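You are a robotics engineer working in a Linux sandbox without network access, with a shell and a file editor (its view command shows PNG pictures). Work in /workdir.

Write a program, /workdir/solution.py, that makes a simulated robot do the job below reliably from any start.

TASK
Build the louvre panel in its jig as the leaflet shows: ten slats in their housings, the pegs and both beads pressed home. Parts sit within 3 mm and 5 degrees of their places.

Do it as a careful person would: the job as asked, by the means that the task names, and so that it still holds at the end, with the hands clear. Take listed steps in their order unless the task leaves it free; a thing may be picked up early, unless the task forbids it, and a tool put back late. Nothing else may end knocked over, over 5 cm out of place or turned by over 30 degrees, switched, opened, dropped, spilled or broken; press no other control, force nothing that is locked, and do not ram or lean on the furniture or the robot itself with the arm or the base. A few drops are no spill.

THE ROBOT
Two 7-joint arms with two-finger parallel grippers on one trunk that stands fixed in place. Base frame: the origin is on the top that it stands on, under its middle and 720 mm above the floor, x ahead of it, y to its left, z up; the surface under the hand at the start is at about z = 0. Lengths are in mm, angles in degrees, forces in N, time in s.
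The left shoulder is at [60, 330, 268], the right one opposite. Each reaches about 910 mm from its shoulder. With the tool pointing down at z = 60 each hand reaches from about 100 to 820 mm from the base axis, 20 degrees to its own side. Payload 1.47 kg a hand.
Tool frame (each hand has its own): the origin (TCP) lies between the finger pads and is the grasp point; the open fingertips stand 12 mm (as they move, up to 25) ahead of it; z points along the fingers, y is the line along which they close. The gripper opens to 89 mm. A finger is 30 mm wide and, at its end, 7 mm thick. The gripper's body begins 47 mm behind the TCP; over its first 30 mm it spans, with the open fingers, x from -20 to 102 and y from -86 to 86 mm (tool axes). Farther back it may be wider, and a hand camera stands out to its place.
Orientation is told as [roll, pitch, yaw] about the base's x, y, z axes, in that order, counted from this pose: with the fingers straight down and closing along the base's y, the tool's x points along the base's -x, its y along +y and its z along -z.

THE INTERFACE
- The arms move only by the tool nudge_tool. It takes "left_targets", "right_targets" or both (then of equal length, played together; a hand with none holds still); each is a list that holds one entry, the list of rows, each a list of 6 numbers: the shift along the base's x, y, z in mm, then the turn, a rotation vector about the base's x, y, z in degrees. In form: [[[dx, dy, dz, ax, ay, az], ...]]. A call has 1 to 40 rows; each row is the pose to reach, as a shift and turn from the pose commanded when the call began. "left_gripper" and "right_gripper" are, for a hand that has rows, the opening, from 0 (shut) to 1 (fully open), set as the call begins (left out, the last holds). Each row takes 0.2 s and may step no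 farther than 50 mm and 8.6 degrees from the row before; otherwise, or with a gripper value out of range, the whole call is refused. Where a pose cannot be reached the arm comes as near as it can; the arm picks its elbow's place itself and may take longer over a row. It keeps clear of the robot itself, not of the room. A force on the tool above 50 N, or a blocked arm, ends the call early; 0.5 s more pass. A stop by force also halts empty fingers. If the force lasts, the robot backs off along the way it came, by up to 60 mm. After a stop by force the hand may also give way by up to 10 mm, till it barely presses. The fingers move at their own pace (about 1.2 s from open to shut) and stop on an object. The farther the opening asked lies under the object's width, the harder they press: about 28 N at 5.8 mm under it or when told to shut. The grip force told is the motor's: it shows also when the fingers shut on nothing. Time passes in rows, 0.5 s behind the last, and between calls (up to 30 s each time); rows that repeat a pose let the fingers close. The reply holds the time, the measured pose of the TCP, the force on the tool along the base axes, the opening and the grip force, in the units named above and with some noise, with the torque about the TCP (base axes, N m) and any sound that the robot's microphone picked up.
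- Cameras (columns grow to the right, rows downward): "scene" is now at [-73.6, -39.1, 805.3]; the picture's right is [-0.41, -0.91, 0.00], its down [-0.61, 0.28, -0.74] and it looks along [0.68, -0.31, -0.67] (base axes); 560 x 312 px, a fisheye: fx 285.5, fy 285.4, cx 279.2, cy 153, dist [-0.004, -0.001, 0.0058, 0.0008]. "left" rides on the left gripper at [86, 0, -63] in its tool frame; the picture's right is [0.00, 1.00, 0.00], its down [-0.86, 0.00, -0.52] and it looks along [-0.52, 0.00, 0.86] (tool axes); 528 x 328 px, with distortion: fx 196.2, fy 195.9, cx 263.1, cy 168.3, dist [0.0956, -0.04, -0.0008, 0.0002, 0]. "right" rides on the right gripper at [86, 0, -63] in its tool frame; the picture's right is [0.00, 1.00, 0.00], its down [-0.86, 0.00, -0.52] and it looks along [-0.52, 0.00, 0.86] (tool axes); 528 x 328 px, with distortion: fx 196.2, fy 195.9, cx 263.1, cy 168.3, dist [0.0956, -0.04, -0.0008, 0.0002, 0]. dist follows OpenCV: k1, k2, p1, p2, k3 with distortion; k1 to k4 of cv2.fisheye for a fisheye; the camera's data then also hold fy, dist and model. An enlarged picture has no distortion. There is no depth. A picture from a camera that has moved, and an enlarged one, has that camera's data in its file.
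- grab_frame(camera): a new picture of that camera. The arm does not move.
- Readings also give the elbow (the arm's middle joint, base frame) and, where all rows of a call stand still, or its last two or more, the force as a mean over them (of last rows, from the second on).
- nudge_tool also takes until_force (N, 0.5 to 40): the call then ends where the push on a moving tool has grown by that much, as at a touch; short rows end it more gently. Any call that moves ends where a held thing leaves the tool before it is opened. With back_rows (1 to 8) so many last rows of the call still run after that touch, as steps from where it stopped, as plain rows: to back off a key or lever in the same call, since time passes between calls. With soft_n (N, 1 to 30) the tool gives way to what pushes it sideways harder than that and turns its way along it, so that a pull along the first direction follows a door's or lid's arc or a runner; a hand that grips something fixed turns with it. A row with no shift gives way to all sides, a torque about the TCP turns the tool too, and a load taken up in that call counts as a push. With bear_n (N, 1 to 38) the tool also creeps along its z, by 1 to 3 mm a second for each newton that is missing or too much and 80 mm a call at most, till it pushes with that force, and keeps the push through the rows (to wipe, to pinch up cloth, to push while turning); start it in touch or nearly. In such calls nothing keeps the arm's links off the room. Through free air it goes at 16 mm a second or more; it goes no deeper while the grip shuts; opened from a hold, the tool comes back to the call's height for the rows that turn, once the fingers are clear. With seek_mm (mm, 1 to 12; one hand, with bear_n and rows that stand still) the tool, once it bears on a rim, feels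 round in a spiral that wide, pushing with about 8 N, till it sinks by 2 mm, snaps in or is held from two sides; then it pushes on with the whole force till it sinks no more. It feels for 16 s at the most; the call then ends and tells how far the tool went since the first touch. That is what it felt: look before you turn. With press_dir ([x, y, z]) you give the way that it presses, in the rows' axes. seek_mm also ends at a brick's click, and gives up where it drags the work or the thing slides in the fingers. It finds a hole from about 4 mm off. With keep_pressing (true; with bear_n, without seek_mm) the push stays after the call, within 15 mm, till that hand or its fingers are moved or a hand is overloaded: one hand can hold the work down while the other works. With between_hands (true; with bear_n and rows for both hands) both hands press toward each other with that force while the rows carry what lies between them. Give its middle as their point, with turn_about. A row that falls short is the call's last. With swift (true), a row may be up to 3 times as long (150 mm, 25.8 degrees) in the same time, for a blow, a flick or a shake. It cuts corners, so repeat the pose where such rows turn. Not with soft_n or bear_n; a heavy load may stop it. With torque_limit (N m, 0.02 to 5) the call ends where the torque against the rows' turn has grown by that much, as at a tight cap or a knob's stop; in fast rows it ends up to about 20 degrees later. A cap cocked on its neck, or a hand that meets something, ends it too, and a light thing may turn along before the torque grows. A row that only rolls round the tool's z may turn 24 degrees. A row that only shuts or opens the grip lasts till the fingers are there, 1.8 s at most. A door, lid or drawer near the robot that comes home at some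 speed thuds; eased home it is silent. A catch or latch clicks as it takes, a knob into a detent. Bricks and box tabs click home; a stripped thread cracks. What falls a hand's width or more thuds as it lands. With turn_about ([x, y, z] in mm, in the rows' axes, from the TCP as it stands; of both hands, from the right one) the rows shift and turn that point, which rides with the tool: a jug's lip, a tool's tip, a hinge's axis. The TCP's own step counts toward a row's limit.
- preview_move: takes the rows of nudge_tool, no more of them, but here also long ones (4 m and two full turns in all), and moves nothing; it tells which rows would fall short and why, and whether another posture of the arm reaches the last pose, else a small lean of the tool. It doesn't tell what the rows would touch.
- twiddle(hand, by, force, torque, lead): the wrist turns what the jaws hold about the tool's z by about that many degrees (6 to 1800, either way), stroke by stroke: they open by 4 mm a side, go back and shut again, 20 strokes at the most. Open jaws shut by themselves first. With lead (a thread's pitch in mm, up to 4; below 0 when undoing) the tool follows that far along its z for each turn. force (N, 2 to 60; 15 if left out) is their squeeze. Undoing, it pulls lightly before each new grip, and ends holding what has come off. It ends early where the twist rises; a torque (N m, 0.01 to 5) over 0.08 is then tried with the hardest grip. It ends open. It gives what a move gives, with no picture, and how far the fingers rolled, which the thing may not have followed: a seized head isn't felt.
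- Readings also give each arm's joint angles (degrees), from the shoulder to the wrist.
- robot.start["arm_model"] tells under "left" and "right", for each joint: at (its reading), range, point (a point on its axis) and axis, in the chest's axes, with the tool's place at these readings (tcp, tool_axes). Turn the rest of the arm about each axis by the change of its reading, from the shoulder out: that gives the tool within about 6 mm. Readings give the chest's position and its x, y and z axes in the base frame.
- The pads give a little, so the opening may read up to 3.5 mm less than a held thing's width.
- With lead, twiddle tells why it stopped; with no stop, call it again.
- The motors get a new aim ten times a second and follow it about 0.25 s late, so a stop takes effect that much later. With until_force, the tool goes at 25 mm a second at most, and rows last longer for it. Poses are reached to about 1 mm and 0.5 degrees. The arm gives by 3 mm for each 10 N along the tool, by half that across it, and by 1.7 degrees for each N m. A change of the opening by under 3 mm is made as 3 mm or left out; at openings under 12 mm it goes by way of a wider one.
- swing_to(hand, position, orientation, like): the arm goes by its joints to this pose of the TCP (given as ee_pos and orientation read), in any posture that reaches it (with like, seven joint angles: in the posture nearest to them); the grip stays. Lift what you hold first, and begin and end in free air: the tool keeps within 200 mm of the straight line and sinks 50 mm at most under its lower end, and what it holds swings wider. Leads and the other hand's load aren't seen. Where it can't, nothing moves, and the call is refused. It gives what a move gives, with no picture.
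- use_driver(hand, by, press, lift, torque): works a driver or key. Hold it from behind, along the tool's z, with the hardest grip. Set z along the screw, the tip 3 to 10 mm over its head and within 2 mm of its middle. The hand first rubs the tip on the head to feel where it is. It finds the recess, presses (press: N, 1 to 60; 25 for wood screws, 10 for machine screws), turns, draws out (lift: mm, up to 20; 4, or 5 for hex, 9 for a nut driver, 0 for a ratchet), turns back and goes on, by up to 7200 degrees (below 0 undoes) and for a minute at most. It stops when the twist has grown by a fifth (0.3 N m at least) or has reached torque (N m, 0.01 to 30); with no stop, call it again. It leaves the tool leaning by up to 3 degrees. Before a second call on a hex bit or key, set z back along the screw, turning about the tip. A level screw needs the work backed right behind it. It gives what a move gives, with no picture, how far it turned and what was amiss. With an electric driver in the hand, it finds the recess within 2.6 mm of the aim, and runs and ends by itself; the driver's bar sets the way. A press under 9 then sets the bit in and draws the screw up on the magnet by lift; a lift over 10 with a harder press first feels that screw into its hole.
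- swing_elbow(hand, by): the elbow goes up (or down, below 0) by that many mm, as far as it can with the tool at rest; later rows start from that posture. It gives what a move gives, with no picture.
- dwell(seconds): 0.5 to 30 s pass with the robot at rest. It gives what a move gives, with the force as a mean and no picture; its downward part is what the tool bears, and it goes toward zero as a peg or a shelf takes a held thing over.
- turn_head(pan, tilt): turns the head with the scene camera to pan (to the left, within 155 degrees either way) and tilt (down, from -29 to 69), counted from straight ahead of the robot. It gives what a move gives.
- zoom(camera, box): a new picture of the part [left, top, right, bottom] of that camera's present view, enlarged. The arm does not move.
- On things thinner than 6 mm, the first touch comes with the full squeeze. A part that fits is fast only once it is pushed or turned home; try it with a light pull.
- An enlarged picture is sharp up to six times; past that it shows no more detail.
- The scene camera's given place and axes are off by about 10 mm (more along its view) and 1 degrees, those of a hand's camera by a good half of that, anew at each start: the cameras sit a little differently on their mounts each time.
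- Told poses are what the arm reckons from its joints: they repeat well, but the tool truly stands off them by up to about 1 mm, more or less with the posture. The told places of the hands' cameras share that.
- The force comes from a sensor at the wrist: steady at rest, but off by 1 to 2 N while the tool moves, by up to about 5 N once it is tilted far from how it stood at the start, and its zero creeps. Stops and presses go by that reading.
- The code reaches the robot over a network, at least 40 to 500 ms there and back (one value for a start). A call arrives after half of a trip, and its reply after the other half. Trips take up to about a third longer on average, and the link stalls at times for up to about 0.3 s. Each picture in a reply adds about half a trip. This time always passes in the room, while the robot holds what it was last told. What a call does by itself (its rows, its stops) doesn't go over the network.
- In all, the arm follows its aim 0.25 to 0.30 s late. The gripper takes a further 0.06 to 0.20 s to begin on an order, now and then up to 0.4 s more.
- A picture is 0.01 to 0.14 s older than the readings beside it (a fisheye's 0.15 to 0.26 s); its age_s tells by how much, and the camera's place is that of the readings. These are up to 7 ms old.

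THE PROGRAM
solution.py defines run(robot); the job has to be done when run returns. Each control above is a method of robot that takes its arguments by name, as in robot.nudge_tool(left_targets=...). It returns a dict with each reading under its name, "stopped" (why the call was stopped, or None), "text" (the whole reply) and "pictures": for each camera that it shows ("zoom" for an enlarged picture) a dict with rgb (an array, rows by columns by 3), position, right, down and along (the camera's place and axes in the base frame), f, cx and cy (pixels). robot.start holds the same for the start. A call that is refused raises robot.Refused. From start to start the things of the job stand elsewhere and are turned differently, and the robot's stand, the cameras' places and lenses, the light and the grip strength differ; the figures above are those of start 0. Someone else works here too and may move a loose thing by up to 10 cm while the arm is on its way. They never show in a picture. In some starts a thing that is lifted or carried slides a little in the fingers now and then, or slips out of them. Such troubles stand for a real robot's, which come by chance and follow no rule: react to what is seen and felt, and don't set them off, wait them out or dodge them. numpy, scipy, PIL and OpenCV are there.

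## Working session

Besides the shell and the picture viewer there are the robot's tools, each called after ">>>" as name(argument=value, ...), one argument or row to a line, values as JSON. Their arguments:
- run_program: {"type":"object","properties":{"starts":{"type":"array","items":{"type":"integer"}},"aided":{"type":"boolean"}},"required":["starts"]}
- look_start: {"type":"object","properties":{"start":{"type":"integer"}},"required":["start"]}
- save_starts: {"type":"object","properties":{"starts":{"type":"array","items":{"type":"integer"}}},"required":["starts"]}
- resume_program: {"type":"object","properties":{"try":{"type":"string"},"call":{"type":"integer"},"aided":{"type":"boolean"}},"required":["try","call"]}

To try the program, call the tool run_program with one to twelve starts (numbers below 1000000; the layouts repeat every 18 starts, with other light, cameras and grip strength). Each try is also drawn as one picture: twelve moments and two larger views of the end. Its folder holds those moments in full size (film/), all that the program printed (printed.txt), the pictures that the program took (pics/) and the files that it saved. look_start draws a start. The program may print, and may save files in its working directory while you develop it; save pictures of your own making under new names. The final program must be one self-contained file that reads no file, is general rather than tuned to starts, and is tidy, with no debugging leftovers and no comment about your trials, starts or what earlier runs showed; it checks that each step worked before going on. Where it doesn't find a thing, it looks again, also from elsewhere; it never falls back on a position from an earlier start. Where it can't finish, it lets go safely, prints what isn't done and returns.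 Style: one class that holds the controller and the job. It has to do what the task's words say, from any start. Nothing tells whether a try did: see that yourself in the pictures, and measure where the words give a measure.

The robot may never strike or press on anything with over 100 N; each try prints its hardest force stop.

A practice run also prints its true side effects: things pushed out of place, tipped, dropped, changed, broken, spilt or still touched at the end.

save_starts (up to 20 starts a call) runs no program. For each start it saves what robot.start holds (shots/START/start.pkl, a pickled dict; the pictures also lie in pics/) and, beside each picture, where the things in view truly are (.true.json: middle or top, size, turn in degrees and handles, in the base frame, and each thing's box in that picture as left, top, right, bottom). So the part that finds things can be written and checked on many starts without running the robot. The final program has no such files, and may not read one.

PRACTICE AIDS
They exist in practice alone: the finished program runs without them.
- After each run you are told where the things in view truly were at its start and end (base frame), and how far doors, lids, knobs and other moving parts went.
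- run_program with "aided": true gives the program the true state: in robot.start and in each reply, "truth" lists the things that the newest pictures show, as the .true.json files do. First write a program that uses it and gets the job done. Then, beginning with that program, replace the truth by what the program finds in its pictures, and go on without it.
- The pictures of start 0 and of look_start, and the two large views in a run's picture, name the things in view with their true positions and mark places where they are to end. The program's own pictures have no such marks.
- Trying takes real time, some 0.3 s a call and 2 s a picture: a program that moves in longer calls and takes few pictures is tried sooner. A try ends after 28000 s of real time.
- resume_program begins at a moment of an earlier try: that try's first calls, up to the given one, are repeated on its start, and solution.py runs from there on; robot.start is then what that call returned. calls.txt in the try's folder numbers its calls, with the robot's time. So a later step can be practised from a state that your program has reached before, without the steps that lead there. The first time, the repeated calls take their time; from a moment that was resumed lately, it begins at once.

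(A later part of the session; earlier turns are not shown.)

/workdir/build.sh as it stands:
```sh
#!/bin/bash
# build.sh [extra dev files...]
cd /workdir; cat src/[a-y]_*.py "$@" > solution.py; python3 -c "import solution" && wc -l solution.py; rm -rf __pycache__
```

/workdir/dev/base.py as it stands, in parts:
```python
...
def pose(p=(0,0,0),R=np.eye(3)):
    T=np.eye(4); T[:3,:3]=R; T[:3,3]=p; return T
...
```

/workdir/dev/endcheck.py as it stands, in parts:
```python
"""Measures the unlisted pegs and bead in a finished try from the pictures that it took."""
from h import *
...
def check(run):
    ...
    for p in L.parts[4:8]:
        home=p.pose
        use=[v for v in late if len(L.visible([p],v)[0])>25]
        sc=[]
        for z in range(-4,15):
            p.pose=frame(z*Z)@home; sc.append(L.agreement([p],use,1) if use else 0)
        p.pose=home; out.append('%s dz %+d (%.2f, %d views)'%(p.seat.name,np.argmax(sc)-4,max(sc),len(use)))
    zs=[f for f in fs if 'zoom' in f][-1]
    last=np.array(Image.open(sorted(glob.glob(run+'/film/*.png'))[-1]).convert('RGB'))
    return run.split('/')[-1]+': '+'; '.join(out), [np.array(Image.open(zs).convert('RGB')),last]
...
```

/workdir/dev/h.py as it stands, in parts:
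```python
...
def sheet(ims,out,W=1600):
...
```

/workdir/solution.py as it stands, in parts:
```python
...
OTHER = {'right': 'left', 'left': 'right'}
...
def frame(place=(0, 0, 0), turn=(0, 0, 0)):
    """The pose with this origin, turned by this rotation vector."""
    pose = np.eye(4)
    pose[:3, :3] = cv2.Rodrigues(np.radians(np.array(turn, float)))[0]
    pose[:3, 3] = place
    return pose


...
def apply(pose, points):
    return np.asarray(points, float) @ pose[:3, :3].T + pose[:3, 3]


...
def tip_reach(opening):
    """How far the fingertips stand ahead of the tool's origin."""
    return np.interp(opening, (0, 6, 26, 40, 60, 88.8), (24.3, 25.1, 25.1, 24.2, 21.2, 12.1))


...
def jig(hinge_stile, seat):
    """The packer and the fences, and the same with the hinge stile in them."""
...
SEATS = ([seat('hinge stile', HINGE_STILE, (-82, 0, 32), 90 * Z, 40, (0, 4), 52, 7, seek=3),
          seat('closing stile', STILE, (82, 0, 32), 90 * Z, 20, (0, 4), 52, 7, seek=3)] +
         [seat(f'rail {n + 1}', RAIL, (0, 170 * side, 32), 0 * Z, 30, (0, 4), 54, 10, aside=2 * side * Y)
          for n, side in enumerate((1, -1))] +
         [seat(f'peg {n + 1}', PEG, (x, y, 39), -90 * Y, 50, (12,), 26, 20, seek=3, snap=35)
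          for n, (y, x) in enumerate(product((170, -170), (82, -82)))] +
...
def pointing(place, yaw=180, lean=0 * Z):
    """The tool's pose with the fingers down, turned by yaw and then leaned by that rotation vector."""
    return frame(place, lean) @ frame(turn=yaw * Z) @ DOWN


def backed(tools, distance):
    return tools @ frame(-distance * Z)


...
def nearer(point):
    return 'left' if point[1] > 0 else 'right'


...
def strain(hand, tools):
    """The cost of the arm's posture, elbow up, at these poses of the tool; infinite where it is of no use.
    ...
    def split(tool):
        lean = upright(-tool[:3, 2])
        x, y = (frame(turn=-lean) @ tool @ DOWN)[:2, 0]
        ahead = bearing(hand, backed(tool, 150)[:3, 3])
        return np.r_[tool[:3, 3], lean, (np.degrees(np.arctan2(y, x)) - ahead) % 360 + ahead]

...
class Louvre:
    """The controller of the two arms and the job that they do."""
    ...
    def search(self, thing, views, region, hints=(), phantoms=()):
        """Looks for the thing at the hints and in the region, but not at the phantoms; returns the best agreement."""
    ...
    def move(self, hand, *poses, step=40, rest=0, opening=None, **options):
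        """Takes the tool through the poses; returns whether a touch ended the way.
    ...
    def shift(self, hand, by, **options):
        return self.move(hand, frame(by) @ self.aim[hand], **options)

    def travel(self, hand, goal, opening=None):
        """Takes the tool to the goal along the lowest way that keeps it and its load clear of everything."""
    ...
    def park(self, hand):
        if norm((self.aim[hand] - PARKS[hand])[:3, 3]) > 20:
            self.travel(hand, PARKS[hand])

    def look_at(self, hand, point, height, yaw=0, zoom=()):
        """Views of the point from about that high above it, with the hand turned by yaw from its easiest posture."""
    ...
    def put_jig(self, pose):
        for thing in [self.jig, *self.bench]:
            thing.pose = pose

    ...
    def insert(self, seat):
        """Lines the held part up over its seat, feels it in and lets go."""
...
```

>>> run_program(
  starts=[1008,1009,1010,1011,1014,1015],
)

```text
start 1008: the program ran to its end; ended at 1131 s after 602 calls; force stops 0; side effects: none; picture: runs/052_start1008/film.png
truly, at the start (base frame, mm): closing stile middle [720.0, -90.0, 18.0], turned 87.0 degrees; louvre rail middle [467.0, -552.0, 32.0], turned 90.0 degrees; louvre rail middle [455.0, -498.0, 32.0], turned -91.0 degrees; louvre slat middle [607.0, 118.0, 33.0], turned 90.0 degrees; louvre slat middle [607.0, 165.0, 33.0], turned 90.0 degrees; louvre slat middle [607.0, 212.0, 33.0], turned 90.0 degrees; louvre slat middle [607.0, 259.0, 33.0], turned 90.0 degrees; louvre slat middle [607.0, 306.0, 33.0], turned 90.0 degrees; louvre slat middle [437.0, 118.0, 33.0], turned 90.0 degrees; louvre slat middle [437.0, 165.0, 33.0], turned 90.0 degrees; louvre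 slat middle [437.0, 212.0, 33.0], turned 90.0 degrees; louvre slat middle [437.0, 259.0, 33.0], turned 90.0 degrees; louvre slat middle [437.0, 306.0, 33.0], turned 90.0 degrees; cover bead middle [522.0, -417.0, 26.0], turned -180.0 degrees; oak peg middle [637.0, -567.0, 39.0], turned 90.0 degrees; oak peg middle [637.0, -531.0, 39.0], turned 90.0 degrees
truly, at the end (base frame, mm): closing stile middle [579.0, -127.0, 32.0], turned 90.0 degrees; louvre rail middle [497.0, -297.0, 32.0], turned 90.0 degrees; louvre rail middle [497.0, 43.0, 32.0], turned -90.0 degrees; louvre slat middle [497.0, -30.0, 32.0], turned 90.0 degrees; louvre slat middle [497.0, -86.0, 32.0], turned 90.0 degrees; louvre slat middle [497.0, -142.0, 32.0], turned 90.0 degrees; louvre slat middle [497.0, -198.0, 32.0], turned 90.0 degrees; louvre slat middle [497.0, -254.0, 32.0], turned 90.0 degrees; louvre slat middle [496.0, -2.0, 32.0], turned 90.0 degrees; louvre slat middle [496.0, -58.0, 32.0], turned 90.0 degrees; louvre slat middle [496.0, -114.0, 32.0], turned 90.0 degrees; louvre slat middle [497.0, -170.0, 32.0], turned 90.0 degrees; louvre slat middle [497.0, -226.0, 32.0], turned 90.0 degrees; cover bead middle [420.0, -127.0, 50.0], turned -90.0 degrees; oak peg middle [415.0, -297.0, 39.0], turned 118.0 degrees; oak peg middle [579.0, -297.0, 39.0], turned 130.0 degrees
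slat 4: the slat slipped out of the fingers
bead 1: the bead slipped out of the fingers
The panel is built.

start 1009: the program ran to its end; ended at 942 s after 546 calls; force stops 0; side effects: none; picture: runs/052_start1009/film.png
truly, at the start (base frame, mm): closing stile middle [660.0, -127.0, 32.0], turned 90.0 degrees; louvre rail middle [442.0, -576.0, 32.0], turned 109.0 degrees; louvre rail middle [467.0, -480.0, 32.0], turned 90.0 degrees; louvre slat middle [607.0, 118.0, 33.0], turned 90.0 degrees; louvre slat middle [607.0, 165.0, 33.0], turned 90.0 degrees; louvre slat middle [607.0, 212.0, 33.0], turned 90.0 degrees; louvre slat middle [607.0, 259.0, 33.0], turned 90.0 degrees; louvre slat middle [607.0, 306.0, 33.0], turned 90.0 degrees; louvre slat middle [437.0, 118.0, 33.0], turned 90.0 degrees; louvre slat middle [437.0, 165.0, 33.0], turned 90.0 degrees; louvre slat middle [437.0, 212.0, 33.0], turned 90.0 degrees; louvre slat middle [437.0, 259.0, 33.0], turned 90.0 degrees; louvre slat middle [437.0, 306.0, 33.0], turned 90.0 degrees; cover bead middle [522.0, -417.0, 26.0], turned -180.0 degrees; oak peg middle [637.0, -567.0, 39.0], turned 90.0 degrees; oak peg middle [637.0, -531.0, 39.0], turned 90.0 degrees
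truly, at the end (base frame, mm): closing stile middle [579.0, -127.0, 32.0], turned 90.0 degrees; louvre rail middle [497.0, -297.0, 32.0], turned 90.0 degrees; louvre rail middle [497.0, 43.0, 32.0], turned 90.0 degrees; louvre slat middle [497.0, -31.0, 32.0], turned 90.0 degrees; louvre slat middle [497.0, -87.0, 32.0], turned 90.0 degrees; louvre slat middle [498.0, -143.0, 32.0], turned 90.0 degrees; louvre slat middle [497.0, -199.0, 32.0], turned 90.0 degrees; louvre slat middle [497.0, -255.0, 32.0], turned 90.0 degrees; louvre slat middle [497.0, -3.0, 32.0], turned 90.0 degrees; louvre slat middle [497.0, -59.0, 32.0], turned 90.0 degrees; louvre slat middle [497.0, -115.0, 32.0], turned 90.0 degrees; louvre slat middle [497.0, -171.0, 32.0], turned 90.0 degrees; louvre slat middle [498.0, -227.0, 32.0], turned 90.0 degrees; cover bead middle [420.0, -127.0, 50.0], turned -90.0 degrees; oak peg middle [415.0, -297.0, 39.0], turned 101.0 degrees; oak peg middle [579.0, -297.0, 39.0], turned 94.0 degrees
slat 4: the slat slipped out of the fingers
The panel is built.

start 1010: the program ran to its end; ended at 1137 s after 544 calls; force stops 0; side effects: none; picture: runs/052_start1010/film.png
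truly, at the start (base frame, mm): closing stile middle [660.0, -127.0, 32.0], turned 90.0 degrees; louvre rail middle [392.0, -573.0, 32.0], turned -104.0 degrees; louvre rail middle [467.0, -480.0, 32.0], turned 90.0 degrees; louvre slat middle [607.0, 118.0, 33.0], turned 90.0 degrees; louvre slat middle [607.0, 165.0, 33.0], turned 90.0 degrees; louvre slat middle [607.0, 212.0, 33.0], turned 90.0 degrees; louvre slat middle [607.0, 259.0, 33.0], turned 90.0 degrees; louvre slat middle [607.0, 306.0, 33.0], turned 90.0 degrees; louvre slat middle [437.0, 118.0, 33.0], turned 90.0 degrees; louvre slat middle [437.0, 165.0, 33.0], turned 90.0 degrees; louvre slat middle [437.0, 212.0, 33.0], turned 90.0 degrees; louvre slat middle [437.0, 259.0, 33.0], turned 90.0 degrees; louvre slat middle [437.0, 306.0, 33.0], turned 90.0 degrees; cover bead middle [522.0, -417.0, 26.0], turned -180.0 degrees; oak peg middle [637.0, -567.0, 39.0], turned 90.0 degrees; oak peg middle [637.0, -531.0, 39.0], turned 90.0 degrees
truly, at the end (base frame, mm): closing stile middle [578.0, -127.0, 32.0], turned 90.0 degrees; louvre rail middle [496.0, -297.0, 32.0], turned -90.0 degrees; louvre rail middle [496.0, 43.0, 32.0], turned 90.0 degrees; louvre slat middle [496.0, -31.0, 32.0], turned 90.0 degrees; louvre slat middle [497.0, -87.0, 32.0], turned 90.0 degrees; louvre slat middle [497.0, -143.0, 32.0], turned 90.0 degrees; louvre slat middle [497.0, -171.0, 32.0], turned 90.0 degrees; louvre slat middle [496.0, -227.0, 32.0], turned 90.0 degrees; louvre slat middle [497.0, -3.0, 32.0], turned 90.0 degrees; louvre slat middle [496.0, -59.0, 32.0], turned 90.0 degrees; louvre slat middle [496.0, -115.0, 32.0], turned 90.0 degrees; louvre slat middle [497.0, -199.0, 32.0], turned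 90.0 degrees; louvre slat middle [497.0, -255.0, 32.0], turned 90.0 degrees; cover bead middle [419.0, -126.0, 50.0], turned -90.0 degrees; oak peg middle [414.0, -296.0, 39.0], turned 110.0 degrees; oak peg middle [579.0, -297.0, 39.0], turned 103.0 degrees
rail 2: the rail is not where it was
The panel is built.

start 1011: the program ran to its end; ended at 881 s after 530 calls; force stops 0; side effects: none; picture: runs/052_start1011/film.png
truly, at the start (base frame, mm): closing stile middle [660.0, -127.0, 32.0], turned 90.0 degrees; louvre rail middle [431.0, -583.0, 32.0], turned -74.0 degrees; louvre rail middle [388.0, -481.0, 32.0], turned 92.0 degrees; louvre slat middle [607.0, 118.0, 33.0], turned 90.0 degrees; louvre slat middle [607.0, 165.0, 33.0], turned 90.0 degrees; louvre slat middle [607.0, 212.0, 33.0], turned 90.0 degrees; louvre slat middle [607.0, 259.0, 33.0], turned 90.0 degrees; louvre slat middle [607.0, 306.0, 33.0], turned 90.0 degrees; louvre slat middle [437.0, 118.0, 33.0], turned 90.0 degrees; louvre slat middle [437.0, 165.0, 33.0], turned 90.0 degrees; louvre slat middle [437.0, 212.0, 33.0], turned 90.0 degrees; louvre slat middle [437.0, 259.0, 33.0], turned 90.0 degrees; louvre slat middle [437.0, 306.0, 33.0], turned 90.0 degrees; cover bead middle [522.0, -417.0, 26.0], turned -180.0 degrees; oak peg middle [637.0, -567.0, 39.0], turned 90.0 degrees; oak peg middle [637.0, -531.0, 39.0], turned 90.0 degrees
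truly, at the end (base frame, mm): closing stile middle [579.0, -127.0, 32.0], turned 90.0 degrees; louvre rail middle [497.0, -297.0, 32.0], turned -90.0 degrees; louvre rail middle [497.0, 43.0, 32.0], turned 90.0 degrees; louvre slat middle [497.0, -31.0, 32.0], turned 90.0 degrees; louvre slat middle [497.0, -87.0, 32.0], turned 90.0 degrees; louvre slat middle [497.0, -143.0, 32.0], turned 90.0 degrees; louvre slat middle [497.0, -199.0, 32.0], turned 90.0 degrees; louvre slat middle [497.0, -255.0, 32.0], turned 90.0 degrees; louvre slat middle [497.0, -3.0, 32.0], turned 90.0 degrees; louvre slat middle [497.0, -59.0, 32.0], turned 90.0 degrees; louvre slat middle [497.0, -115.0, 32.0], turned 90.0 degrees; louvre slat middle [496.0, -171.0, 32.0], turned 90.0 degrees; louvre slat middle [497.0, -227.0, 32.0], turned 90.0 degrees; cover bead middle [420.0, -127.0, 50.0], turned -90.0 degrees; oak peg middle [415.0, -297.0, 39.0], turned 103.0 degrees; oak peg middle [579.0, -297.0, 39.0], turned 98.0 degrees
The panel is built.

start 1014: the program ran to its end; ended at 992 s after 546 calls; force stops 0; side effects: none; picture: runs/052_start1014/film.png
truly, at the start (base frame, mm): closing stile middle [660.0, -127.0, 32.0], turned 90.0 degrees; louvre rail middle [389.0, -555.0, 32.0], turned -97.0 degrees; louvre rail middle [467.0, -480.0, 32.0], turned 90.0 degrees; louvre slat middle [607.0, 118.0, 33.0], turned 90.0 degrees; louvre slat middle [607.0, 165.0, 33.0], turned 90.0 degrees; louvre slat middle [607.0, 212.0, 33.0], turned 90.0 degrees; louvre slat middle [607.0, 259.0, 33.0], turned 90.0 degrees; louvre slat middle [607.0, 306.0, 33.0], turned 90.0 degrees; louvre slat middle [437.0, 118.0, 33.0], turned 90.0 degrees; louvre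 slat middle [437.0, 165.0, 33.0], turned 90.0 degrees; louvre slat middle [437.0, 212.0, 33.0], turned 90.0 degrees; louvre slat middle [437.0, 259.0, 33.0], turned 90.0 degrees; louvre slat middle [437.0, 306.0, 33.0], turned 90.0 degrees; cover bead middle [522.0, -417.0, 26.0], turned -180.0 degrees; oak peg middle [637.0, -567.0, 39.0], turned 90.0 degrees; oak peg middle [637.0, -531.0, 39.0], turned 90.0 degrees
truly, at the end (base frame, mm): closing stile middle [579.0, -127.0, 32.0], turned 90.0 degrees; louvre rail middle [497.0, -297.0, 32.0], turned -90.0 degrees; louvre rail middle [497.0, 43.0, 32.0], turned 90.0 degrees; louvre slat middle [497.0, -3.0, 32.0], turned 90.0 degrees; louvre slat middle [496.0, -87.0, 32.0], turned 90.0 degrees; louvre slat middle [497.0, -143.0, 32.0], turned 90.0 degrees; louvre slat middle [497.0, -199.0, 32.0], turned 90.0 degrees; louvre slat middle [497.0, -255.0, 32.0], turned 90.0 degrees; louvre slat middle [497.0, -31.0, 32.0], turned 90.0 degrees; louvre slat middle [496.0, -59.0, 32.0], turned 90.0 degrees; louvre slat middle [497.0, -115.0, 32.0], turned 90.0 degrees; louvre slat middle [497.0, -171.0, 32.0], turned 90.0 degrees; louvre slat middle [497.0, -227.0, 32.0], turned 90.0 degrees; cover bead middle [420.0, -127.0, 50.0], turned -90.0 degrees; oak peg middle [415.0, -297.0, 39.0], turned 104.0 degrees; oak peg middle [579.0, -297.0, 39.0], turned 99.0 degrees
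slat 4: the slat slipped out of the fingers
The panel is built.

start 1015: the program ran to its end; ended at 1089 s after 577 calls; force stops 0; side effects: none; picture: runs/052_start1015/film.png
truly, at the start (base frame, mm): closing stile middle [660.0, -127.0, 32.0], turned 90.0 degrees; louvre rail middle [395.0, -562.0, 32.0], turned -86.0 degrees; louvre rail middle [467.0, -480.0, 32.0], turned 90.0 degrees; louvre slat middle [607.0, 118.0, 33.0], turned 90.0 degrees; louvre slat middle [607.0, 165.0, 33.0], turned 90.0 degrees; louvre slat middle [607.0, 212.0, 33.0], turned 90.0 degrees; louvre slat middle [607.0, 259.0, 33.0], turned 90.0 degrees; louvre slat middle [607.0, 306.0, 33.0], turned 90.0 degrees; louvre slat middle [437.0, 118.0, 33.0], turned 90.0 degrees; louvre slat middle [437.0, 165.0, 33.0], turned 90.0 degrees; louvre slat middle [437.0, 212.0, 33.0], turned 90.0 degrees; louvre slat middle [437.0, 259.0, 33.0], turned 90.0 degrees; louvre slat middle [437.0, 306.0, 33.0], turned 90.0 degrees; cover bead middle [522.0, -417.0, 26.0], turned -180.0 degrees; oak peg middle [637.0, -567.0, 39.0], turned 90.0 degrees; oak peg middle [637.0, -531.0, 39.0], turned 90.0 degrees
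truly, at the end (base frame, mm): closing stile middle [579.0, -126.0, 32.0], turned 90.0 degrees; louvre rail middle [497.0, -297.0, 32.0], turned -90.0 degrees; louvre rail middle [497.0, 43.0, 32.0], turned 90.0 degrees; louvre slat middle [497.0, -30.0, 32.0], turned 90.0 degrees; louvre slat middle [497.0, -86.0, 32.0], turned 90.0 degrees; louvre slat middle [496.0, -142.0, 32.0], turned 90.0 degrees; louvre slat middle [497.0, -198.0, 32.0], turned 90.0 degrees; louvre slat middle [497.0, -254.0, 32.0], turned 90.0 degrees; louvre slat middle [496.0, -2.0, 32.0], turned 90.0 degrees; louvre slat middle [497.0, -58.0, 32.0], turned 90.0 degrees; louvre slat middle [497.0, -114.0, 32.0], turned 90.0 degrees; louvre slat middle [497.0, -170.0, 32.0], turned 90.0 degrees; louvre slat middle [497.0, -226.0, 32.0], turned 90.0 degrees; cover bead middle [420.0, -127.0, 50.0], turned -90.0 degrees; oak peg middle [415.0, -297.0, 39.0], turned 99.0 degrees; oak peg middle [579.0, -296.0, 39.0], turned 127.0 degrees
peg 3: the peg slipped out of the fingers
bead 2: the bead slipped out of the fingers
The panel is built.
```

```bash
cd /workdir; cp solution.py /tmp/final_solution.py; cat > dev/z_touch.py <<'E'


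def run(robot):
    robot.start = {**robot.dwell(seconds=0.5), 'pictures': {'scene': None}}
    L = Louvre(robot)
    truth = robot.grab_frame(camera='scene')['truth']
    rails = np.mean([t['centre'] for t in truth if 'slat' in t['name']], 0)
    L.put_jig(frame((rails[0], rails[1] + 1.5, 0)))
    L.parts = [Record(shape=s.shape, pose=L.jig.pose @ s.pose, seat=s) for s in SEATS]
    spots = [('rail', (0, y, 49)) for y in (170, -170)] + [(s.name, s.pose[:3, 3] + 21 * Z) for s in SEATS[4:8]]
    spots += [(s.name, s.pose[:3, 3] + (0, y, 9)) for s in SEATS[18:] for y in (110, -110)]
    out = []
    for name, spot in spots:
        top = apply(L.jig.pose, spot)
        hand, tool = min(((h, backed(pointing(top, yaw), tip_reach(0))) for h in OTHER for yaw in (90, 180, 270)), key=lambda o: strain(*o))
        L.travel(hand, backed(tool, 45), 0)
        L.move(hand, backed(tool, 16), step=10)
        L.move(hand, backed(tool, -8), step=0.7, until_force=2)
        out.append('%s %+.1f' % (name, (L.tool(hand) - tool)[2, 3]))
        L.shift(hand, 60 * Z, step=15)
    print('above its place, mm:', '; '.join(out))
    for hand in OTHER:
        L.park(hand)
    L.look_at(nearer(L.jig.pose[:3, 3]), L.jig.pose[:3, 3], 190)
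E
./build.sh dev/z_touch.py; python3 dev/endcheck.py '052*' 2>&1 | tail -8; for r in runs/05[12]*; do echo -n "$(basename $r):$(grep -c . $r/calls.txt) "; done
```

```text
1645 solution.py
052_start1008: bead1 ends dz [ 1.5 -0.6] (0.75); peg 1 dz -4 (0.00, 0 views); peg 2 dz -4 (0.00, 0 views); peg 3 dz +0 (0.66, 10 views); peg 4 dz +0 (0.54, 4 views)
052_start1009: bead1 ends dz [ 1.5 -1. ] (0.71); peg 1 dz +2 (0.57, 1 views); peg 2 dz +2 (0.53, 2 views); peg 3 dz +0 (0.75, 10 views); peg 4 dz +0 (0.55, 1 views)
052_start1010: bead1 ends dz [1.1 1.3] (0.66); peg 1 dz +2 (0.30, 2 views); peg 2 dz +4 (0.44, 2 views); peg 3 dz +0 (0.47, 12 views); peg 4 dz +0 (0.38, 2 views)
052_start1011: bead1 ends dz [ 1.4 -0.8] (0.74); peg 1 dz +0 (0.48, 1 views); peg 2 dz +2 (0.53, 2 views); peg 3 dz +0 (0.62, 8 views); peg 4 dz +0 (0.36, 2 views)
052_start1014: bead1 ends dz [ 1.  -0.5] (0.74); peg 1 dz +12 (0.49, 1 views); peg 2 dz +1 (0.62, 2 views); peg 3 dz +0 (0.60, 10 views); peg 4 dz -1 (0.33, 2 views)
052_start1015: bead1 ends dz [ 0.9 -0.5] (0.72); peg 1 dz -4 (0.00, 0 views); peg 2 dz +1 (0.49, 1 views); peg 3 dz +1 (0.76, 11 views); peg 4 dz +0 (0.54, 5 views)
[(560, 560, 3), (400, 640, 3)]
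051_start1012:823 051_start1013:595 051_start1018:564 051_start1022:527 051_start1023:535 051_start1025:547 052_start1008:602 052_start1009:546 052_start1010:544 052_start1011:530 052_start1014:546 052_start1015:577 
```

>>> resume_program(
  try="052_start1014",
  call=546,
  aided=true,
)

```text
start 1014: the program ran to its end; ended at 1132 s after 48 calls; force stops 0; side effects: none; picture: runs/053_start1014/film.png
truly, at the start (base frame, mm): closing stile middle [660.0, -127.0, 32.0], turned 90.0 degrees; louvre rail middle [389.0, -555.0, 32.0], turned -97.0 degrees; louvre rail middle [467.0, -480.0, 32.0], turned 90.0 degrees; louvre slat middle [607.0, 118.0, 33.0], turned 90.0 degrees; louvre slat middle [607.0, 165.0, 33.0], turned 90.0 degrees; louvre slat middle [607.0, 212.0, 33.0], turned 90.0 degrees; louvre slat middle [607.0, 259.0, 33.0], turned 90.0 degrees; louvre slat middle [607.0, 306.0, 33.0], turned 90.0 degrees; louvre slat middle [437.0, 118.0, 33.0], turned 90.0 degrees; louvre slat middle [437.0, 165.0, 33.0], turned 90.0 degrees; louvre slat middle [437.0, 212.0, 33.0], turned 90.0 degrees; louvre slat middle [437.0, 259.0, 33.0], turned 90.0 degrees; louvre slat middle [437.0, 306.0, 33.0], turned 90.0 degrees; cover bead middle [522.0, -417.0, 26.0], turned -180.0 degrees; oak peg middle [637.0, -567.0, 39.0], turned 90.0 degrees; oak peg middle [637.0, -531.0, 39.0], turned 90.0 degrees
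truly, at the end (base frame, mm): closing stile middle [579.0, -127.0, 32.0], turned 90.0 degrees; louvre rail middle [497.0, -297.0, 32.0], turned -90.0 degrees; louvre rail middle [497.0, 43.0, 32.0], turned 90.0 degrees; louvre slat middle [497.0, -3.0, 32.0], turned 90.0 degrees; louvre slat middle [496.0, -87.0, 32.0], turned 90.0 degrees; louvre slat middle [497.0, -143.0, 32.0], turned 90.0 degrees; louvre slat middle [497.0, -199.0, 32.0], turned 90.0 degrees; louvre slat middle [497.0, -255.0, 32.0], turned 90.0 degrees; louvre slat middle [497.0, -31.0, 32.0], turned 90.0 degrees; louvre slat middle [496.0, -59.0, 32.0], turned 90.0 degrees; louvre slat middle [497.0, -115.0, 32.0], turned 90.0 degrees; louvre slat middle [497.0, -171.0, 32.0], turned 90.0 degrees; louvre slat middle [497.0, -227.0, 32.0], turned 90.0 degrees; cover bead middle [420.0, -127.0, 50.0], turned -90.0 degrees; oak peg middle [415.0, -297.0, 39.0], turned 104.0 degrees; oak peg middle [579.0, -297.0, 39.0], turned 99.0 degrees
above its place, mm: rail -0.3; rail -0.2; peg 1 -0.4; peg 2 -0.3; peg 3 -0.1; peg 4 -0.2; bead 1 +0.3; bead 1 +0.2; bead 2 +0.0; bead 2 +0.1
```

>>> resume_program(
  try="051_start1013",
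  call=595,
  aided=true,
)

```text
start 1013: the program ran to its end; ended at 1243 s after 49 calls; force stops 0; side effects: none; picture: runs/054_start1013/film.png
truly, at the start (base frame, mm): closing stile middle [660.0, -127.0, 32.0], turned 90.0 degrees; louvre rail middle [489.0, -602.0, 27.0], turned 106.0 degrees; louvre rail middle [467.0, -480.0, 32.0], turned 90.0 degrees; louvre slat middle [607.0, 118.0, 33.0], turned 90.0 degrees; louvre slat middle [607.0, 165.0, 33.0], turned 90.0 degrees; louvre slat middle [607.0, 212.0, 33.0], turned 90.0 degrees; louvre slat middle [607.0, 259.0, 33.0], turned 90.0 degrees; louvre slat middle [607.0, 306.0, 33.0], turned 90.0 degrees; louvre slat middle [437.0, 118.0, 33.0], turned 90.0 degrees; louvre slat middle [437.0, 165.0, 33.0], turned 90.0 degrees; louvre slat middle [437.0, 212.0, 33.0], turned 90.0 degrees; louvre slat middle [437.0, 259.0, 33.0], turned 90.0 degrees; louvre slat middle [437.0, 306.0, 33.0], turned 90.0 degrees; cover bead middle [522.0, -417.0, 26.0], turned -180.0 degrees; oak peg middle [637.0, -567.0, 39.0], turned 90.0 degrees; oak peg middle [637.0, -531.0, 39.0], turned 90.0 degrees
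truly, at the end (base frame, mm): closing stile middle [579.0, -126.0, 32.0], turned 90.0 degrees; louvre rail middle [497.0, -297.0, 32.0], turned 90.0 degrees; louvre rail middle [497.0, 43.0, 32.0], turned 90.0 degrees; louvre slat middle [497.0, -30.0, 32.0], turned 90.0 degrees; louvre slat middle [497.0, -58.0, 32.0], turned 90.0 degrees; louvre slat middle [496.0, -114.0, 32.0], turned 90.0 degrees; louvre slat middle [497.0, -142.0, 32.0], turned 90.0 degrees; louvre slat middle [497.0, -198.0, 32.0], turned 90.0 degrees; louvre slat middle [497.0, -2.0, 32.0], turned 90.0 degrees; louvre slat middle [497.0, -86.0, 32.0], turned 90.0 degrees; louvre slat middle [497.0, -254.0, 32.0], turned -90.0 degrees; louvre slat middle [497.0, -170.0, 32.0], turned 90.0 degrees; louvre slat middle [497.0, -226.0, 32.0], turned 90.0 degrees; cover bead middle [420.0, -127.0, 50.0], turned -90.0 degrees; oak peg middle [415.0, -297.0, 39.0], turned 125.0 degrees; oak peg middle [579.0, -296.0, 39.0], turned 128.0 degrees
above its place, mm: rail -1.0; rail +0.0; peg 1 -1.3; peg 2 -1.0; peg 3 +0.0; peg 4 +0.0; bead 1 +0.0; bead 1 -0.1; bead 2 -0.1; bead 2 -0.3
```

>>> resume_program(
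  try="052_start1010",
  call=544,
  aided=true,
)

```text
start 1010: the program ran to its end; ended at 1283 s after 49 calls; force stops 0; side effects: none; picture: runs/055_start1010/film.png
truly, at the start (base frame, mm): closing stile middle [660.0, -127.0, 32.0], turned 90.0 degrees; louvre rail middle [392.0, -573.0, 32.0], turned -104.0 degrees; louvre rail middle [467.0, -480.0, 32.0], turned 90.0 degrees; louvre slat middle [607.0, 118.0, 33.0], turned 90.0 degrees; louvre slat middle [607.0, 165.0, 33.0], turned 90.0 degrees; louvre slat middle [607.0, 212.0, 33.0], turned 90.0 degrees; louvre slat middle [607.0, 259.0, 33.0], turned 90.0 degrees; louvre slat middle [607.0, 306.0, 33.0], turned 90.0 degrees; louvre slat middle [437.0, 118.0, 33.0], turned 90.0 degrees; louvre slat middle [437.0, 165.0, 33.0], turned 90.0 degrees; louvre slat middle [437.0, 212.0, 33.0], turned 90.0 degrees; louvre slat middle [437.0, 259.0, 33.0], turned 90.0 degrees; louvre slat middle [437.0, 306.0, 33.0], turned 90.0 degrees; cover bead middle [522.0, -417.0, 26.0], turned -180.0 degrees; oak peg middle [637.0, -567.0, 39.0], turned 90.0 degrees; oak peg middle [637.0, -531.0, 39.0], turned 90.0 degrees
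truly, at the end (base frame, mm): closing stile middle [578.0, -127.0, 32.0], turned 90.0 degrees; louvre rail middle [496.0, -297.0, 32.0], turned -90.0 degrees; louvre rail middle [496.0, 43.0, 32.0], turned 90.0 degrees; louvre slat middle [496.0, -31.0, 32.0], turned 90.0 degrees; louvre slat middle [497.0, -87.0, 32.0], turned 90.0 degrees; louvre slat middle [497.0, -143.0, 32.0], turned 90.0 degrees; louvre slat middle [497.0, -171.0, 32.0], turned 90.0 degrees; louvre slat middle [496.0, -227.0, 32.0], turned 90.0 degrees; louvre slat middle [497.0, -3.0, 32.0], turned 90.0 degrees; louvre slat middle [496.0, -59.0, 32.0], turned 90.0 degrees; louvre slat middle [496.0, -115.0, 32.0], turned 90.0 degrees; louvre slat middle [497.0, -199.0, 32.0], turned 90.0 degrees; louvre slat middle [497.0, -255.0, 32.0], turned 90.0 degrees; cover bead middle [419.0, -126.0, 50.0], turned -90.0 degrees; oak peg middle [414.0, -296.0, 39.0], turned 110.0 degrees; oak peg middle [579.0, -297.0, 39.0], turned 103.0 degrees
above its place, mm: rail +0.4; rail +1.3; peg 1 +0.5; peg 2 +0.4; peg 3 +1.7; peg 4 +0.9; bead 1 +1.9; bead 1 +2.0; bead 2 +1.6; bead 2 +1.0
```

>>> resume_program(
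  try="052_start1008",
  call=602,
  aided=true,
)

```text
start 1008: the program ran to its end; ended at 1272 s after 50 calls; force stops 0; side effects: none; picture: runs/056_start1008/film.png
truly, at the start (base frame, mm): closing stile middle [720.0, -90.0, 18.0], turned 87.0 degrees; louvre rail middle [467.0, -552.0, 32.0], turned 90.0 degrees; louvre rail middle [455.0, -498.0, 32.0], turned -91.0 degrees; louvre slat middle [607.0, 118.0, 33.0], turned 90.0 degrees; louvre slat middle [607.0, 165.0, 33.0], turned 90.0 degrees; louvre slat middle [607.0, 212.0, 33.0], turned 90.0 degrees; louvre slat middle [607.0, 259.0, 33.0], turned 90.0 degrees; louvre slat middle [607.0, 306.0, 33.0], turned 90.0 degrees; louvre slat middle [437.0, 118.0, 33.0], turned 90.0 degrees; louvre slat middle [437.0, 165.0, 33.0], turned 90.0 degrees; louvre slat middle [437.0, 212.0, 33.0], turned 90.0 degrees; louvre slat middle [437.0, 259.0, 33.0], turned 90.0 degrees; louvre slat middle [437.0, 306.0, 33.0], turned 90.0 degrees; cover bead middle [522.0, -417.0, 26.0], turned -180.0 degrees; oak peg middle [637.0, -567.0, 39.0], turned 90.0 degrees; oak peg middle [637.0, -531.0, 39.0], turned 90.0 degrees
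truly, at the end (base frame, mm): closing stile middle [579.0, -127.0, 32.0], turned 90.0 degrees; louvre rail middle [497.0, -297.0, 32.0], turned 90.0 degrees; louvre rail middle [497.0, 43.0, 32.0], turned -90.0 degrees; louvre slat middle [497.0, -30.0, 32.0], turned 90.0 degrees; louvre slat middle [497.0, -86.0, 32.0], turned 90.0 degrees; louvre slat middle [497.0, -142.0, 32.0], turned 90.0 degrees; louvre slat middle [497.0, -198.0, 32.0], turned 90.0 degrees; louvre slat middle [497.0, -254.0, 32.0], turned 90.0 degrees; louvre slat middle [496.0, -2.0, 32.0], turned 90.0 degrees; louvre slat middle [496.0, -58.0, 32.0], turned 90.0 degrees; louvre slat middle [496.0, -114.0, 32.0], turned 90.0 degrees; louvre slat middle [497.0, -170.0, 32.0], turned 90.0 degrees; louvre slat middle [497.0, -226.0, 32.0], turned 90.0 degrees; cover bead middle [420.0, -127.0, 50.0], turned -90.0 degrees; oak peg middle [415.0, -297.0, 39.0], turned 118.0 degrees; oak peg middle [579.0, -297.0, 39.0], turned 130.0 degrees
above its place, mm: rail -0.1; rail +0.8; peg 1 -0.2; peg 2 -0.1; peg 3 +0.7; peg 4 +0.4; bead 1 +0.9; bead 1 +1.0; bead 2 +0.8; bead 2 +0.8
```

```bash
cd /workdir; ./build.sh; md5sum solution.py /tmp/final_solution.py runs/052_start1015/solution.py; python3 - <<'E'
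import glob,re,numpy as np
P=[];B=[]
for f in glob.glob('/workdir/runs/0[345]*/log.txt'):
    kind=None
    for l in open(f):
        if '> press' in l: kind='peg' if 'press peg' in l else 'bead' if 'press bead' in l else None
        m=re.search(r"\{'bear_n': 4\} \[([^\]]*)\]",l)
        if m and kind:
            z=float(m.group(1).replace(',',' ').split()[2]); (P if kind=='peg' else B).append(z-(84.3 if kind=='peg' else 83.3))
for n,v in (('peg',P),('bead',B)): print(n,len(v),np.round(np.percentile(v,[0,1,50,95,99,100]),1))
E
```

```text
1621 solution.py
b33820ecc9a605ddc94b432a2b0176bd  solution.py
b33820ecc9a605ddc94b432a2b0176bd  /tmp/final_solution.py
b33820ecc9a605ddc94b432a2b0176bd  runs/052_start1015/solution.py
peg 67 [-1.2 -1.1 -0.1  0.6  0.9  1. ]
bead 23 [-0.6 -0.6  0.3  0.9  1.1  1.1]
```

>>> run_program(
  starts=[1016,1017,1019,1020,1021,1024],
)

```text
start 1016: the program ran to its end; ended at 1001 s after 569 calls; force stops 0; side effects: none; picture: runs/057_start1016/film.png
truly, at the start (base frame, mm): closing stile middle [660.0, -127.0, 32.0], turned 90.0 degrees; louvre rail middle [416.0, -563.0, 32.0], turned -83.0 degrees; louvre rail middle [467.0, -480.0, 32.0], turned 90.0 degrees; louvre slat middle [607.0, 118.0, 33.0], turned 90.0 degrees; louvre slat middle [607.0, 165.0, 33.0], turned 90.0 degrees; louvre slat middle [607.0, 212.0, 33.0], turned 90.0 degrees; louvre slat middle [607.0, 259.0, 33.0], turned 90.0 degrees; louvre slat middle [607.0, 306.0, 33.0], turned 90.0 degrees; louvre slat middle [437.0, 118.0, 33.0], turned 90.0 degrees; louvre slat middle [437.0, 165.0, 33.0], turned 90.0 degrees; louvre slat middle [437.0, 212.0, 33.0], turned 90.0 degrees; louvre slat middle [437.0, 259.0, 33.0], turned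 90.0 degrees; louvre slat middle [437.0, 306.0, 33.0], turned 90.0 degrees; cover bead middle [437.0, -417.0, 26.0], turned 175.0 degrees; oak peg middle [637.0, -567.0, 39.0], turned 90.0 degrees; oak peg middle [637.0, -531.0, 39.0], turned 90.0 degrees
truly, at the end (base frame, mm): closing stile middle [579.0, -127.0, 32.0], turned 90.0 degrees; louvre rail middle [497.0, -296.0, 32.0], turned -90.0 degrees; louvre rail middle [497.0, 44.0, 32.0], turned 90.0 degrees; louvre slat middle [497.0, -30.0, 32.0], turned 90.0 degrees; louvre slat middle [497.0, -86.0, 32.0], turned 90.0 degrees; louvre slat middle [497.0, -142.0, 32.0], turned 90.0 degrees; louvre slat middle [497.0, -198.0, 32.0], turned 90.0 degrees; louvre slat middle [497.0, -254.0, 32.0], turned 90.0 degrees; louvre slat middle [496.0, -2.0, 32.0], turned 90.0 degrees; louvre slat middle [496.0, -58.0, 32.0], turned 90.0 degrees; louvre slat middle [497.0, -114.0, 32.0], turned 90.0 degrees; louvre slat middle [497.0, -170.0, 32.0], turned 90.0 degrees; louvre slat middle [497.0, -226.0, 32.0], turned 90.0 degrees; cover bead middle [420.0, -127.0, 50.0], turned -90.0 degrees; oak peg middle [415.0, -296.0, 39.0], turned 119.0 degrees; oak peg middle [579.0, -297.0, 39.0], turned 124.0 degrees
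peg 3: the peg slipped out of the fingers
The panel is built.

start 1017: the program ran to its end; ended at 919 s after 523 calls; force stops 0; side effects: none; picture: runs/057_start1017/film.png
truly, at the start (base frame, mm): closing stile middle [660.0, -127.0, 32.0], turned 90.0 degrees; louvre rail middle [445.0, -559.0, 32.0], turned 92.0 degrees; louvre rail middle [467.0, -480.0, 32.0], turned 90.0 degrees; louvre slat middle [607.0, 118.0, 33.0], turned 90.0 degrees; louvre slat middle [607.0, 165.0, 33.0], turned 90.0 degrees; louvre slat middle [607.0, 212.0, 33.0], turned 90.0 degrees; louvre slat middle [607.0, 259.0, 33.0], turned 90.0 degrees; louvre slat middle [607.0, 306.0, 33.0], turned 90.0 degrees; louvre slat middle [437.0, 118.0, 33.0], turned 90.0 degrees; louvre slat middle [437.0, 165.0, 33.0], turned 90.0 degrees; louvre slat middle [437.0, 212.0, 33.0], turned 90.0 degrees; louvre slat middle [437.0, 259.0, 33.0], turned 90.0 degrees; louvre slat middle [437.0, 306.0, 33.0], turned 90.0 degrees; cover bead middle [522.0, -417.0, 26.0], turned -180.0 degrees; oak peg middle [637.0, -567.0, 39.0], turned 90.0 degrees; oak peg middle [637.0, -531.0, 39.0], turned 90.0 degrees
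truly, at the end (base frame, mm): closing stile middle [579.0, -126.0, 32.0], turned 90.0 degrees; louvre rail middle [497.0, -297.0, 32.0], turned 90.0 degrees; louvre rail middle [497.0, 43.0, 32.0], turned 90.0 degrees; louvre slat middle [497.0, -30.0, 32.0], turned 90.0 degrees; louvre slat middle [497.0, -86.0, 32.0], turned 90.0 degrees; louvre slat middle [497.0, -142.0, 32.0], turned 90.0 degrees; louvre slat middle [497.0, -198.0, 32.0], turned 90.0 degrees; louvre slat middle [497.0, -254.0, 32.0], turned 90.0 degrees; louvre slat middle [497.0, -2.0, 32.0], turned 90.0 degrees; louvre slat middle [496.0, -58.0, 32.0], turned 90.0 degrees; louvre slat middle [496.0, -114.0, 32.0], turned 90.0 degrees; louvre slat middle [496.0, -170.0, 32.0], turned 90.0 degrees; louvre slat middle [497.0, -226.0, 32.0], turned 90.0 degrees; cover bead middle [420.0, -127.0, 50.0], turned -90.0 degrees; oak peg middle [415.0, -297.0, 39.0], turned 113.0 degrees; oak peg middle [579.0, -296.0, 39.0], turned 104.0 degrees
The panel is built.

start 1019: the program ran to its end; ended at 970 s after 560 calls; force stops 0; side effects: none; picture: runs/057_start1019/film.png
truly, at the start (base frame, mm): closing stile middle [660.0, -127.0, 32.0], turned 90.0 degrees; louvre rail middle [454.0, -614.0, 23.0], turned -85.0 degrees; louvre rail middle [467.0, -480.0, 32.0], turned 90.0 degrees; louvre slat middle [607.0, 118.0, 33.0], turned 90.0 degrees; louvre slat middle [607.0, 165.0, 33.0], turned 90.0 degrees; louvre slat middle [607.0, 212.0, 33.0], turned 90.0 degrees; louvre slat middle [607.0, 259.0, 33.0], turned 90.0 degrees; louvre slat middle [607.0, 306.0, 33.0], turned 90.0 degrees; louvre slat middle [437.0, 118.0, 33.0], turned 90.0 degrees; louvre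 slat middle [437.0, 165.0, 33.0], turned 90.0 degrees; louvre slat middle [437.0, 212.0, 33.0], turned 90.0 degrees; louvre slat middle [437.0, 259.0, 33.0], turned 90.0 degrees; louvre slat middle [437.0, 306.0, 33.0], turned 90.0 degrees; cover bead middle [522.0, -417.0, 26.0], turned -180.0 degrees; oak peg middle [637.0, -567.0, 39.0], turned 90.0 degrees; oak peg middle [637.0, -531.0, 39.0], turned 90.0 degrees
truly, at the end (base frame, mm): closing stile middle [579.0, -127.0, 32.0], turned 90.0 degrees; louvre rail middle [497.0, -296.0, 32.0], turned -90.0 degrees; louvre rail middle [497.0, 44.0, 32.0], turned 90.0 degrees; louvre slat middle [497.0, -30.0, 32.0], turned 90.0 degrees; louvre slat middle [497.0, -86.0, 32.0], turned 90.0 degrees; louvre slat middle [497.0, -142.0, 32.0], turned 90.0 degrees; louvre slat middle [497.0, -198.0, 32.0], turned 90.0 degrees; louvre slat middle [497.0, -254.0, 32.0], turned 90.0 degrees; louvre slat middle [497.0, -2.0, 32.0], turned 90.0 degrees; louvre slat middle [497.0, -58.0, 32.0], turned 90.0 degrees; louvre slat middle [497.0, -114.0, 32.0], turned 90.0 degrees; louvre slat middle [496.0, -170.0, 32.0], turned 90.0 degrees; louvre slat middle [496.0, -226.0, 32.0], turned 90.0 degrees; cover bead middle [420.0, -127.0, 50.0], turned -90.0 degrees; oak peg middle [415.0, -297.0, 39.0], turned 105.0 degrees; oak peg middle [579.0, -297.0, 39.0], turned 99.0 degrees
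bead 1: it did not snap in
The panel is built.

start 1020: the program ran to its end; ended at 987 s after 531 calls; force stops 0; side effects: none; picture: runs/057_start1020/film.png
truly, at the start (base frame, mm): closing stile middle [680.0, -103.0, 32.0], turned -81.0 degrees; louvre rail middle [467.0, -552.0, 32.0], turned 90.0 degrees; louvre rail middle [467.0, -480.0, 32.0], turned 90.0 degrees; louvre slat middle [607.0, 118.0, 33.0], turned 90.0 degrees; louvre slat middle [607.0, 165.0, 33.0], turned 90.0 degrees; louvre slat middle [607.0, 212.0, 33.0], turned 90.0 degrees; louvre slat middle [607.0, 259.0, 33.0], turned 90.0 degrees; louvre slat middle [607.0, 306.0, 33.0], turned 90.0 degrees; louvre slat middle [437.0, 118.0, 33.0], turned 90.0 degrees; louvre slat middle [437.0, 165.0, 33.0], turned 90.0 degrees; louvre slat middle [437.0, 212.0, 33.0], turned 90.0 degrees; louvre slat middle [437.0, 259.0, 33.0], turned 90.0 degrees; louvre slat middle [437.0, 306.0, 33.0], turned 90.0 degrees; cover bead middle [522.0, -417.0, 26.0], turned -180.0 degrees; oak peg middle [637.0, -567.0, 39.0], turned 90.0 degrees; oak peg middle [637.0, -531.0, 39.0], turned 90.0 degrees
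truly, at the end (base frame, mm): closing stile middle [579.0, -127.0, 32.0], turned 90.0 degrees; louvre rail middle [497.0, -297.0, 32.0], turned 90.0 degrees; louvre rail middle [497.0, 43.0, 32.0], turned 90.0 degrees; louvre slat middle [497.0, -31.0, 32.0], turned 90.0 degrees; louvre slat middle [496.0, -87.0, 32.0], turned 90.0 degrees; louvre slat middle [497.0, -143.0, 32.0], turned 90.0 degrees; louvre slat middle [497.0, -199.0, 32.0], turned 90.0 degrees; louvre slat middle [497.0, -255.0, 32.0], turned 90.0 degrees; louvre slat middle [497.0, -3.0, 32.0], turned 90.0 degrees; louvre slat middle [497.0, -59.0, 32.0], turned 90.0 degrees; louvre slat middle [496.0, -115.0, 32.0], turned 90.0 degrees; louvre slat middle [497.0, -171.0, 32.0], turned 90.0 degrees; louvre slat middle [497.0, -227.0, 32.0], turned 90.0 degrees; cover bead middle [420.0, -127.0, 50.0], turned -90.0 degrees; oak peg middle [415.0, -297.0, 39.0], turned 101.0 degrees; oak peg middle [579.0, -297.0, 39.0], turned 102.0 degrees
The panel is built.

start 1021: the program ran to its end; ended at 913 s after 529 calls; force stops 0; side effects: none; picture: runs/057_start1021/film.png
truly, at the start (base frame, mm): closing stile middle [660.0, -127.0, 32.0], turned 90.0 degrees; louvre rail middle [426.0, -580.0, 32.0], turned 69.0 degrees; louvre rail middle [467.0, -480.0, 32.0], turned 90.0 degrees; louvre slat middle [607.0, 118.0, 33.0], turned 90.0 degrees; louvre slat middle [607.0, 165.0, 33.0], turned 90.0 degrees; louvre slat middle [607.0, 212.0, 33.0], turned 90.0 degrees; louvre slat middle [607.0, 259.0, 33.0], turned 90.0 degrees; louvre slat middle [607.0, 306.0, 33.0], turned 90.0 degrees; louvre slat middle [437.0, 118.0, 33.0], turned 90.0 degrees; louvre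 slat middle [437.0, 165.0, 33.0], turned 90.0 degrees; louvre slat middle [437.0, 212.0, 33.0], turned 90.0 degrees; louvre slat middle [437.0, 259.0, 33.0], turned 90.0 degrees; louvre slat middle [437.0, 306.0, 33.0], turned 90.0 degrees; cover bead middle [522.0, -417.0, 26.0], turned -180.0 degrees; oak peg middle [637.0, -567.0, 39.0], turned 90.0 degrees; oak peg middle [637.0, -531.0, 39.0], turned 90.0 degrees
truly, at the end (base frame, mm): closing stile middle [579.0, -126.0, 32.0], turned 90.0 degrees; louvre rail middle [497.0, -296.0, 32.0], turned 90.0 degrees; louvre rail middle [497.0, 43.0, 32.0], turned 90.0 degrees; louvre slat middle [496.0, -30.0, 32.0], turned 90.0 degrees; louvre slat middle [496.0, -86.0, 32.0], turned 90.0 degrees; louvre slat middle [496.0, -142.0, 32.0], turned 90.0 degrees; louvre slat middle [496.0, -198.0, 32.0], turned 90.0 degrees; louvre slat middle [496.0, -254.0, 32.0], turned 90.0 degrees; louvre slat middle [497.0, -2.0, 32.0], turned 90.0 degrees; louvre slat middle [496.0, -58.0, 32.0], turned 90.0 degrees; louvre slat middle [496.0, -114.0, 32.0], turned 90.0 degrees; louvre slat middle [497.0, -170.0, 32.0], turned 90.0 degrees; louvre slat middle [496.0, -226.0, 32.0], turned 90.0 degrees; cover bead middle [420.0, -127.0, 50.0], turned -90.0 degrees; oak peg middle [415.0, -297.0, 39.0], turned 118.0 degrees; oak peg middle [579.0, -296.0, 39.0], turned 102.0 degrees
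The panel is built.

start 1024: the program ran to its end; ended at 1238 s after 555 calls; force stops 0; side effects: none; picture: runs/057_start1024/film.png
truly, at the start (base frame, mm): closing stile middle [660.0, -127.0, 32.0], turned 90.0 degrees; louvre rail middle [419.0, -633.0, 20.0], turned 104.0 degrees; louvre rail middle [467.0, -480.0, 32.0], turned 90.0 degrees; louvre slat middle [607.0, 118.0, 33.0], turned 90.0 degrees; louvre slat middle [607.0, 165.0, 33.0], turned 90.0 degrees; louvre slat middle [607.0, 212.0, 33.0], turned 90.0 degrees; louvre slat middle [607.0, 259.0, 33.0], turned 90.0 degrees; louvre slat middle [607.0, 306.0, 33.0], turned 90.0 degrees; louvre slat middle [437.0, 118.0, 33.0], turned 90.0 degrees; louvre slat middle [437.0, 165.0, 33.0], turned 90.0 degrees; louvre slat middle [437.0, 212.0, 33.0], turned 90.0 degrees; louvre slat middle [437.0, 259.0, 33.0], turned 90.0 degrees; louvre slat middle [437.0, 306.0, 33.0], turned 90.0 degrees; cover bead middle [522.0, -417.0, 26.0], turned 180.0 degrees; oak peg middle [637.0, -567.0, 39.0], turned 90.0 degrees; oak peg middle [637.0, -531.0, 39.0], turned 90.0 degrees
truly, at the end (base frame, mm): closing stile middle [579.0, -127.0, 32.0], turned 90.0 degrees; louvre rail middle [497.0, -297.0, 32.0], turned -90.0 degrees; louvre rail middle [497.0, 43.0, 32.0], turned 90.0 degrees; louvre slat middle [497.0, -30.0, 32.0], turned 90.0 degrees; louvre slat middle [497.0, -86.0, 32.0], turned 90.0 degrees; louvre slat middle [496.0, -142.0, 32.0], turned 90.0 degrees; louvre slat middle [497.0, -170.0, 32.0], turned 90.0 degrees; louvre slat middle [496.0, -254.0, 32.0], turned 90.0 degrees; louvre slat middle [496.0, -2.0, 32.0], turned 90.0 degrees; louvre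 slat middle [497.0, -58.0, 32.0], turned 90.0 degrees; louvre slat middle [496.0, -114.0, 32.0], turned 90.0 degrees; louvre slat middle [498.0, -198.0, 32.0], turned 90.0 degrees; louvre slat middle [497.0, -226.0, 32.0], turned 90.0 degrees; cover bead middle [420.0, -127.0, 50.0], turned -90.0 degrees; oak peg middle [415.0, -297.0, 39.0], turned 126.0 degrees; oak peg middle [579.0, -297.0, 39.0], turned 123.0 degrees
The panel is built.
```

```bash
cd /workdir; md5sum solution.py /tmp/final_solution.py; python3 dev/endcheck.py '057*' 2>&1 | cut -d';' -f1 | head -6; python3 - <<'E'
import sys; sys.path.insert(0,'dev')
from h import *
ims=[]
for r in sorted(glob.glob('runs/05[127]_*')):
    im=np.array(Image.open(sorted(glob.glob(r+'/film/*.png'))[-1]).convert('RGB'))
    c=cv2.resize(im[115:265,205:435],None,fx=1.65,fy=1.65,interpolation=cv2.INTER_CUBIC)
    cv2.putText(c,r[-4:],(5,20),0,.7,(255,255,0),2); ims.append(c)
sheet(ims,'/workdir/pics/ends.png',1540)
E
./build.sh dev/z_touch.py
```

```text
b33820ecc9a605ddc94b432a2b0176bd  solution.py
b33820ecc9a605ddc94b432a2b0176bd  /tmp/final_solution.py
057_start1016: bead1 ends dz [0.9 0.1] (0.74)
057_start1017: bead1 ends dz [0.2 0.6] (0.69)
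057_start1019: bead1 ends dz [ 0.9 -0.5] (0.75)
057_start1020: bead1 ends dz [ 0.6 -0.1] (0.73)
057_start1021: bead1 ends dz [ 0.6 -0.2] (0.77)
057_start1024: bead1 ends dz [ 1.1 -0.7] (0.74)
1645 solution.py
```

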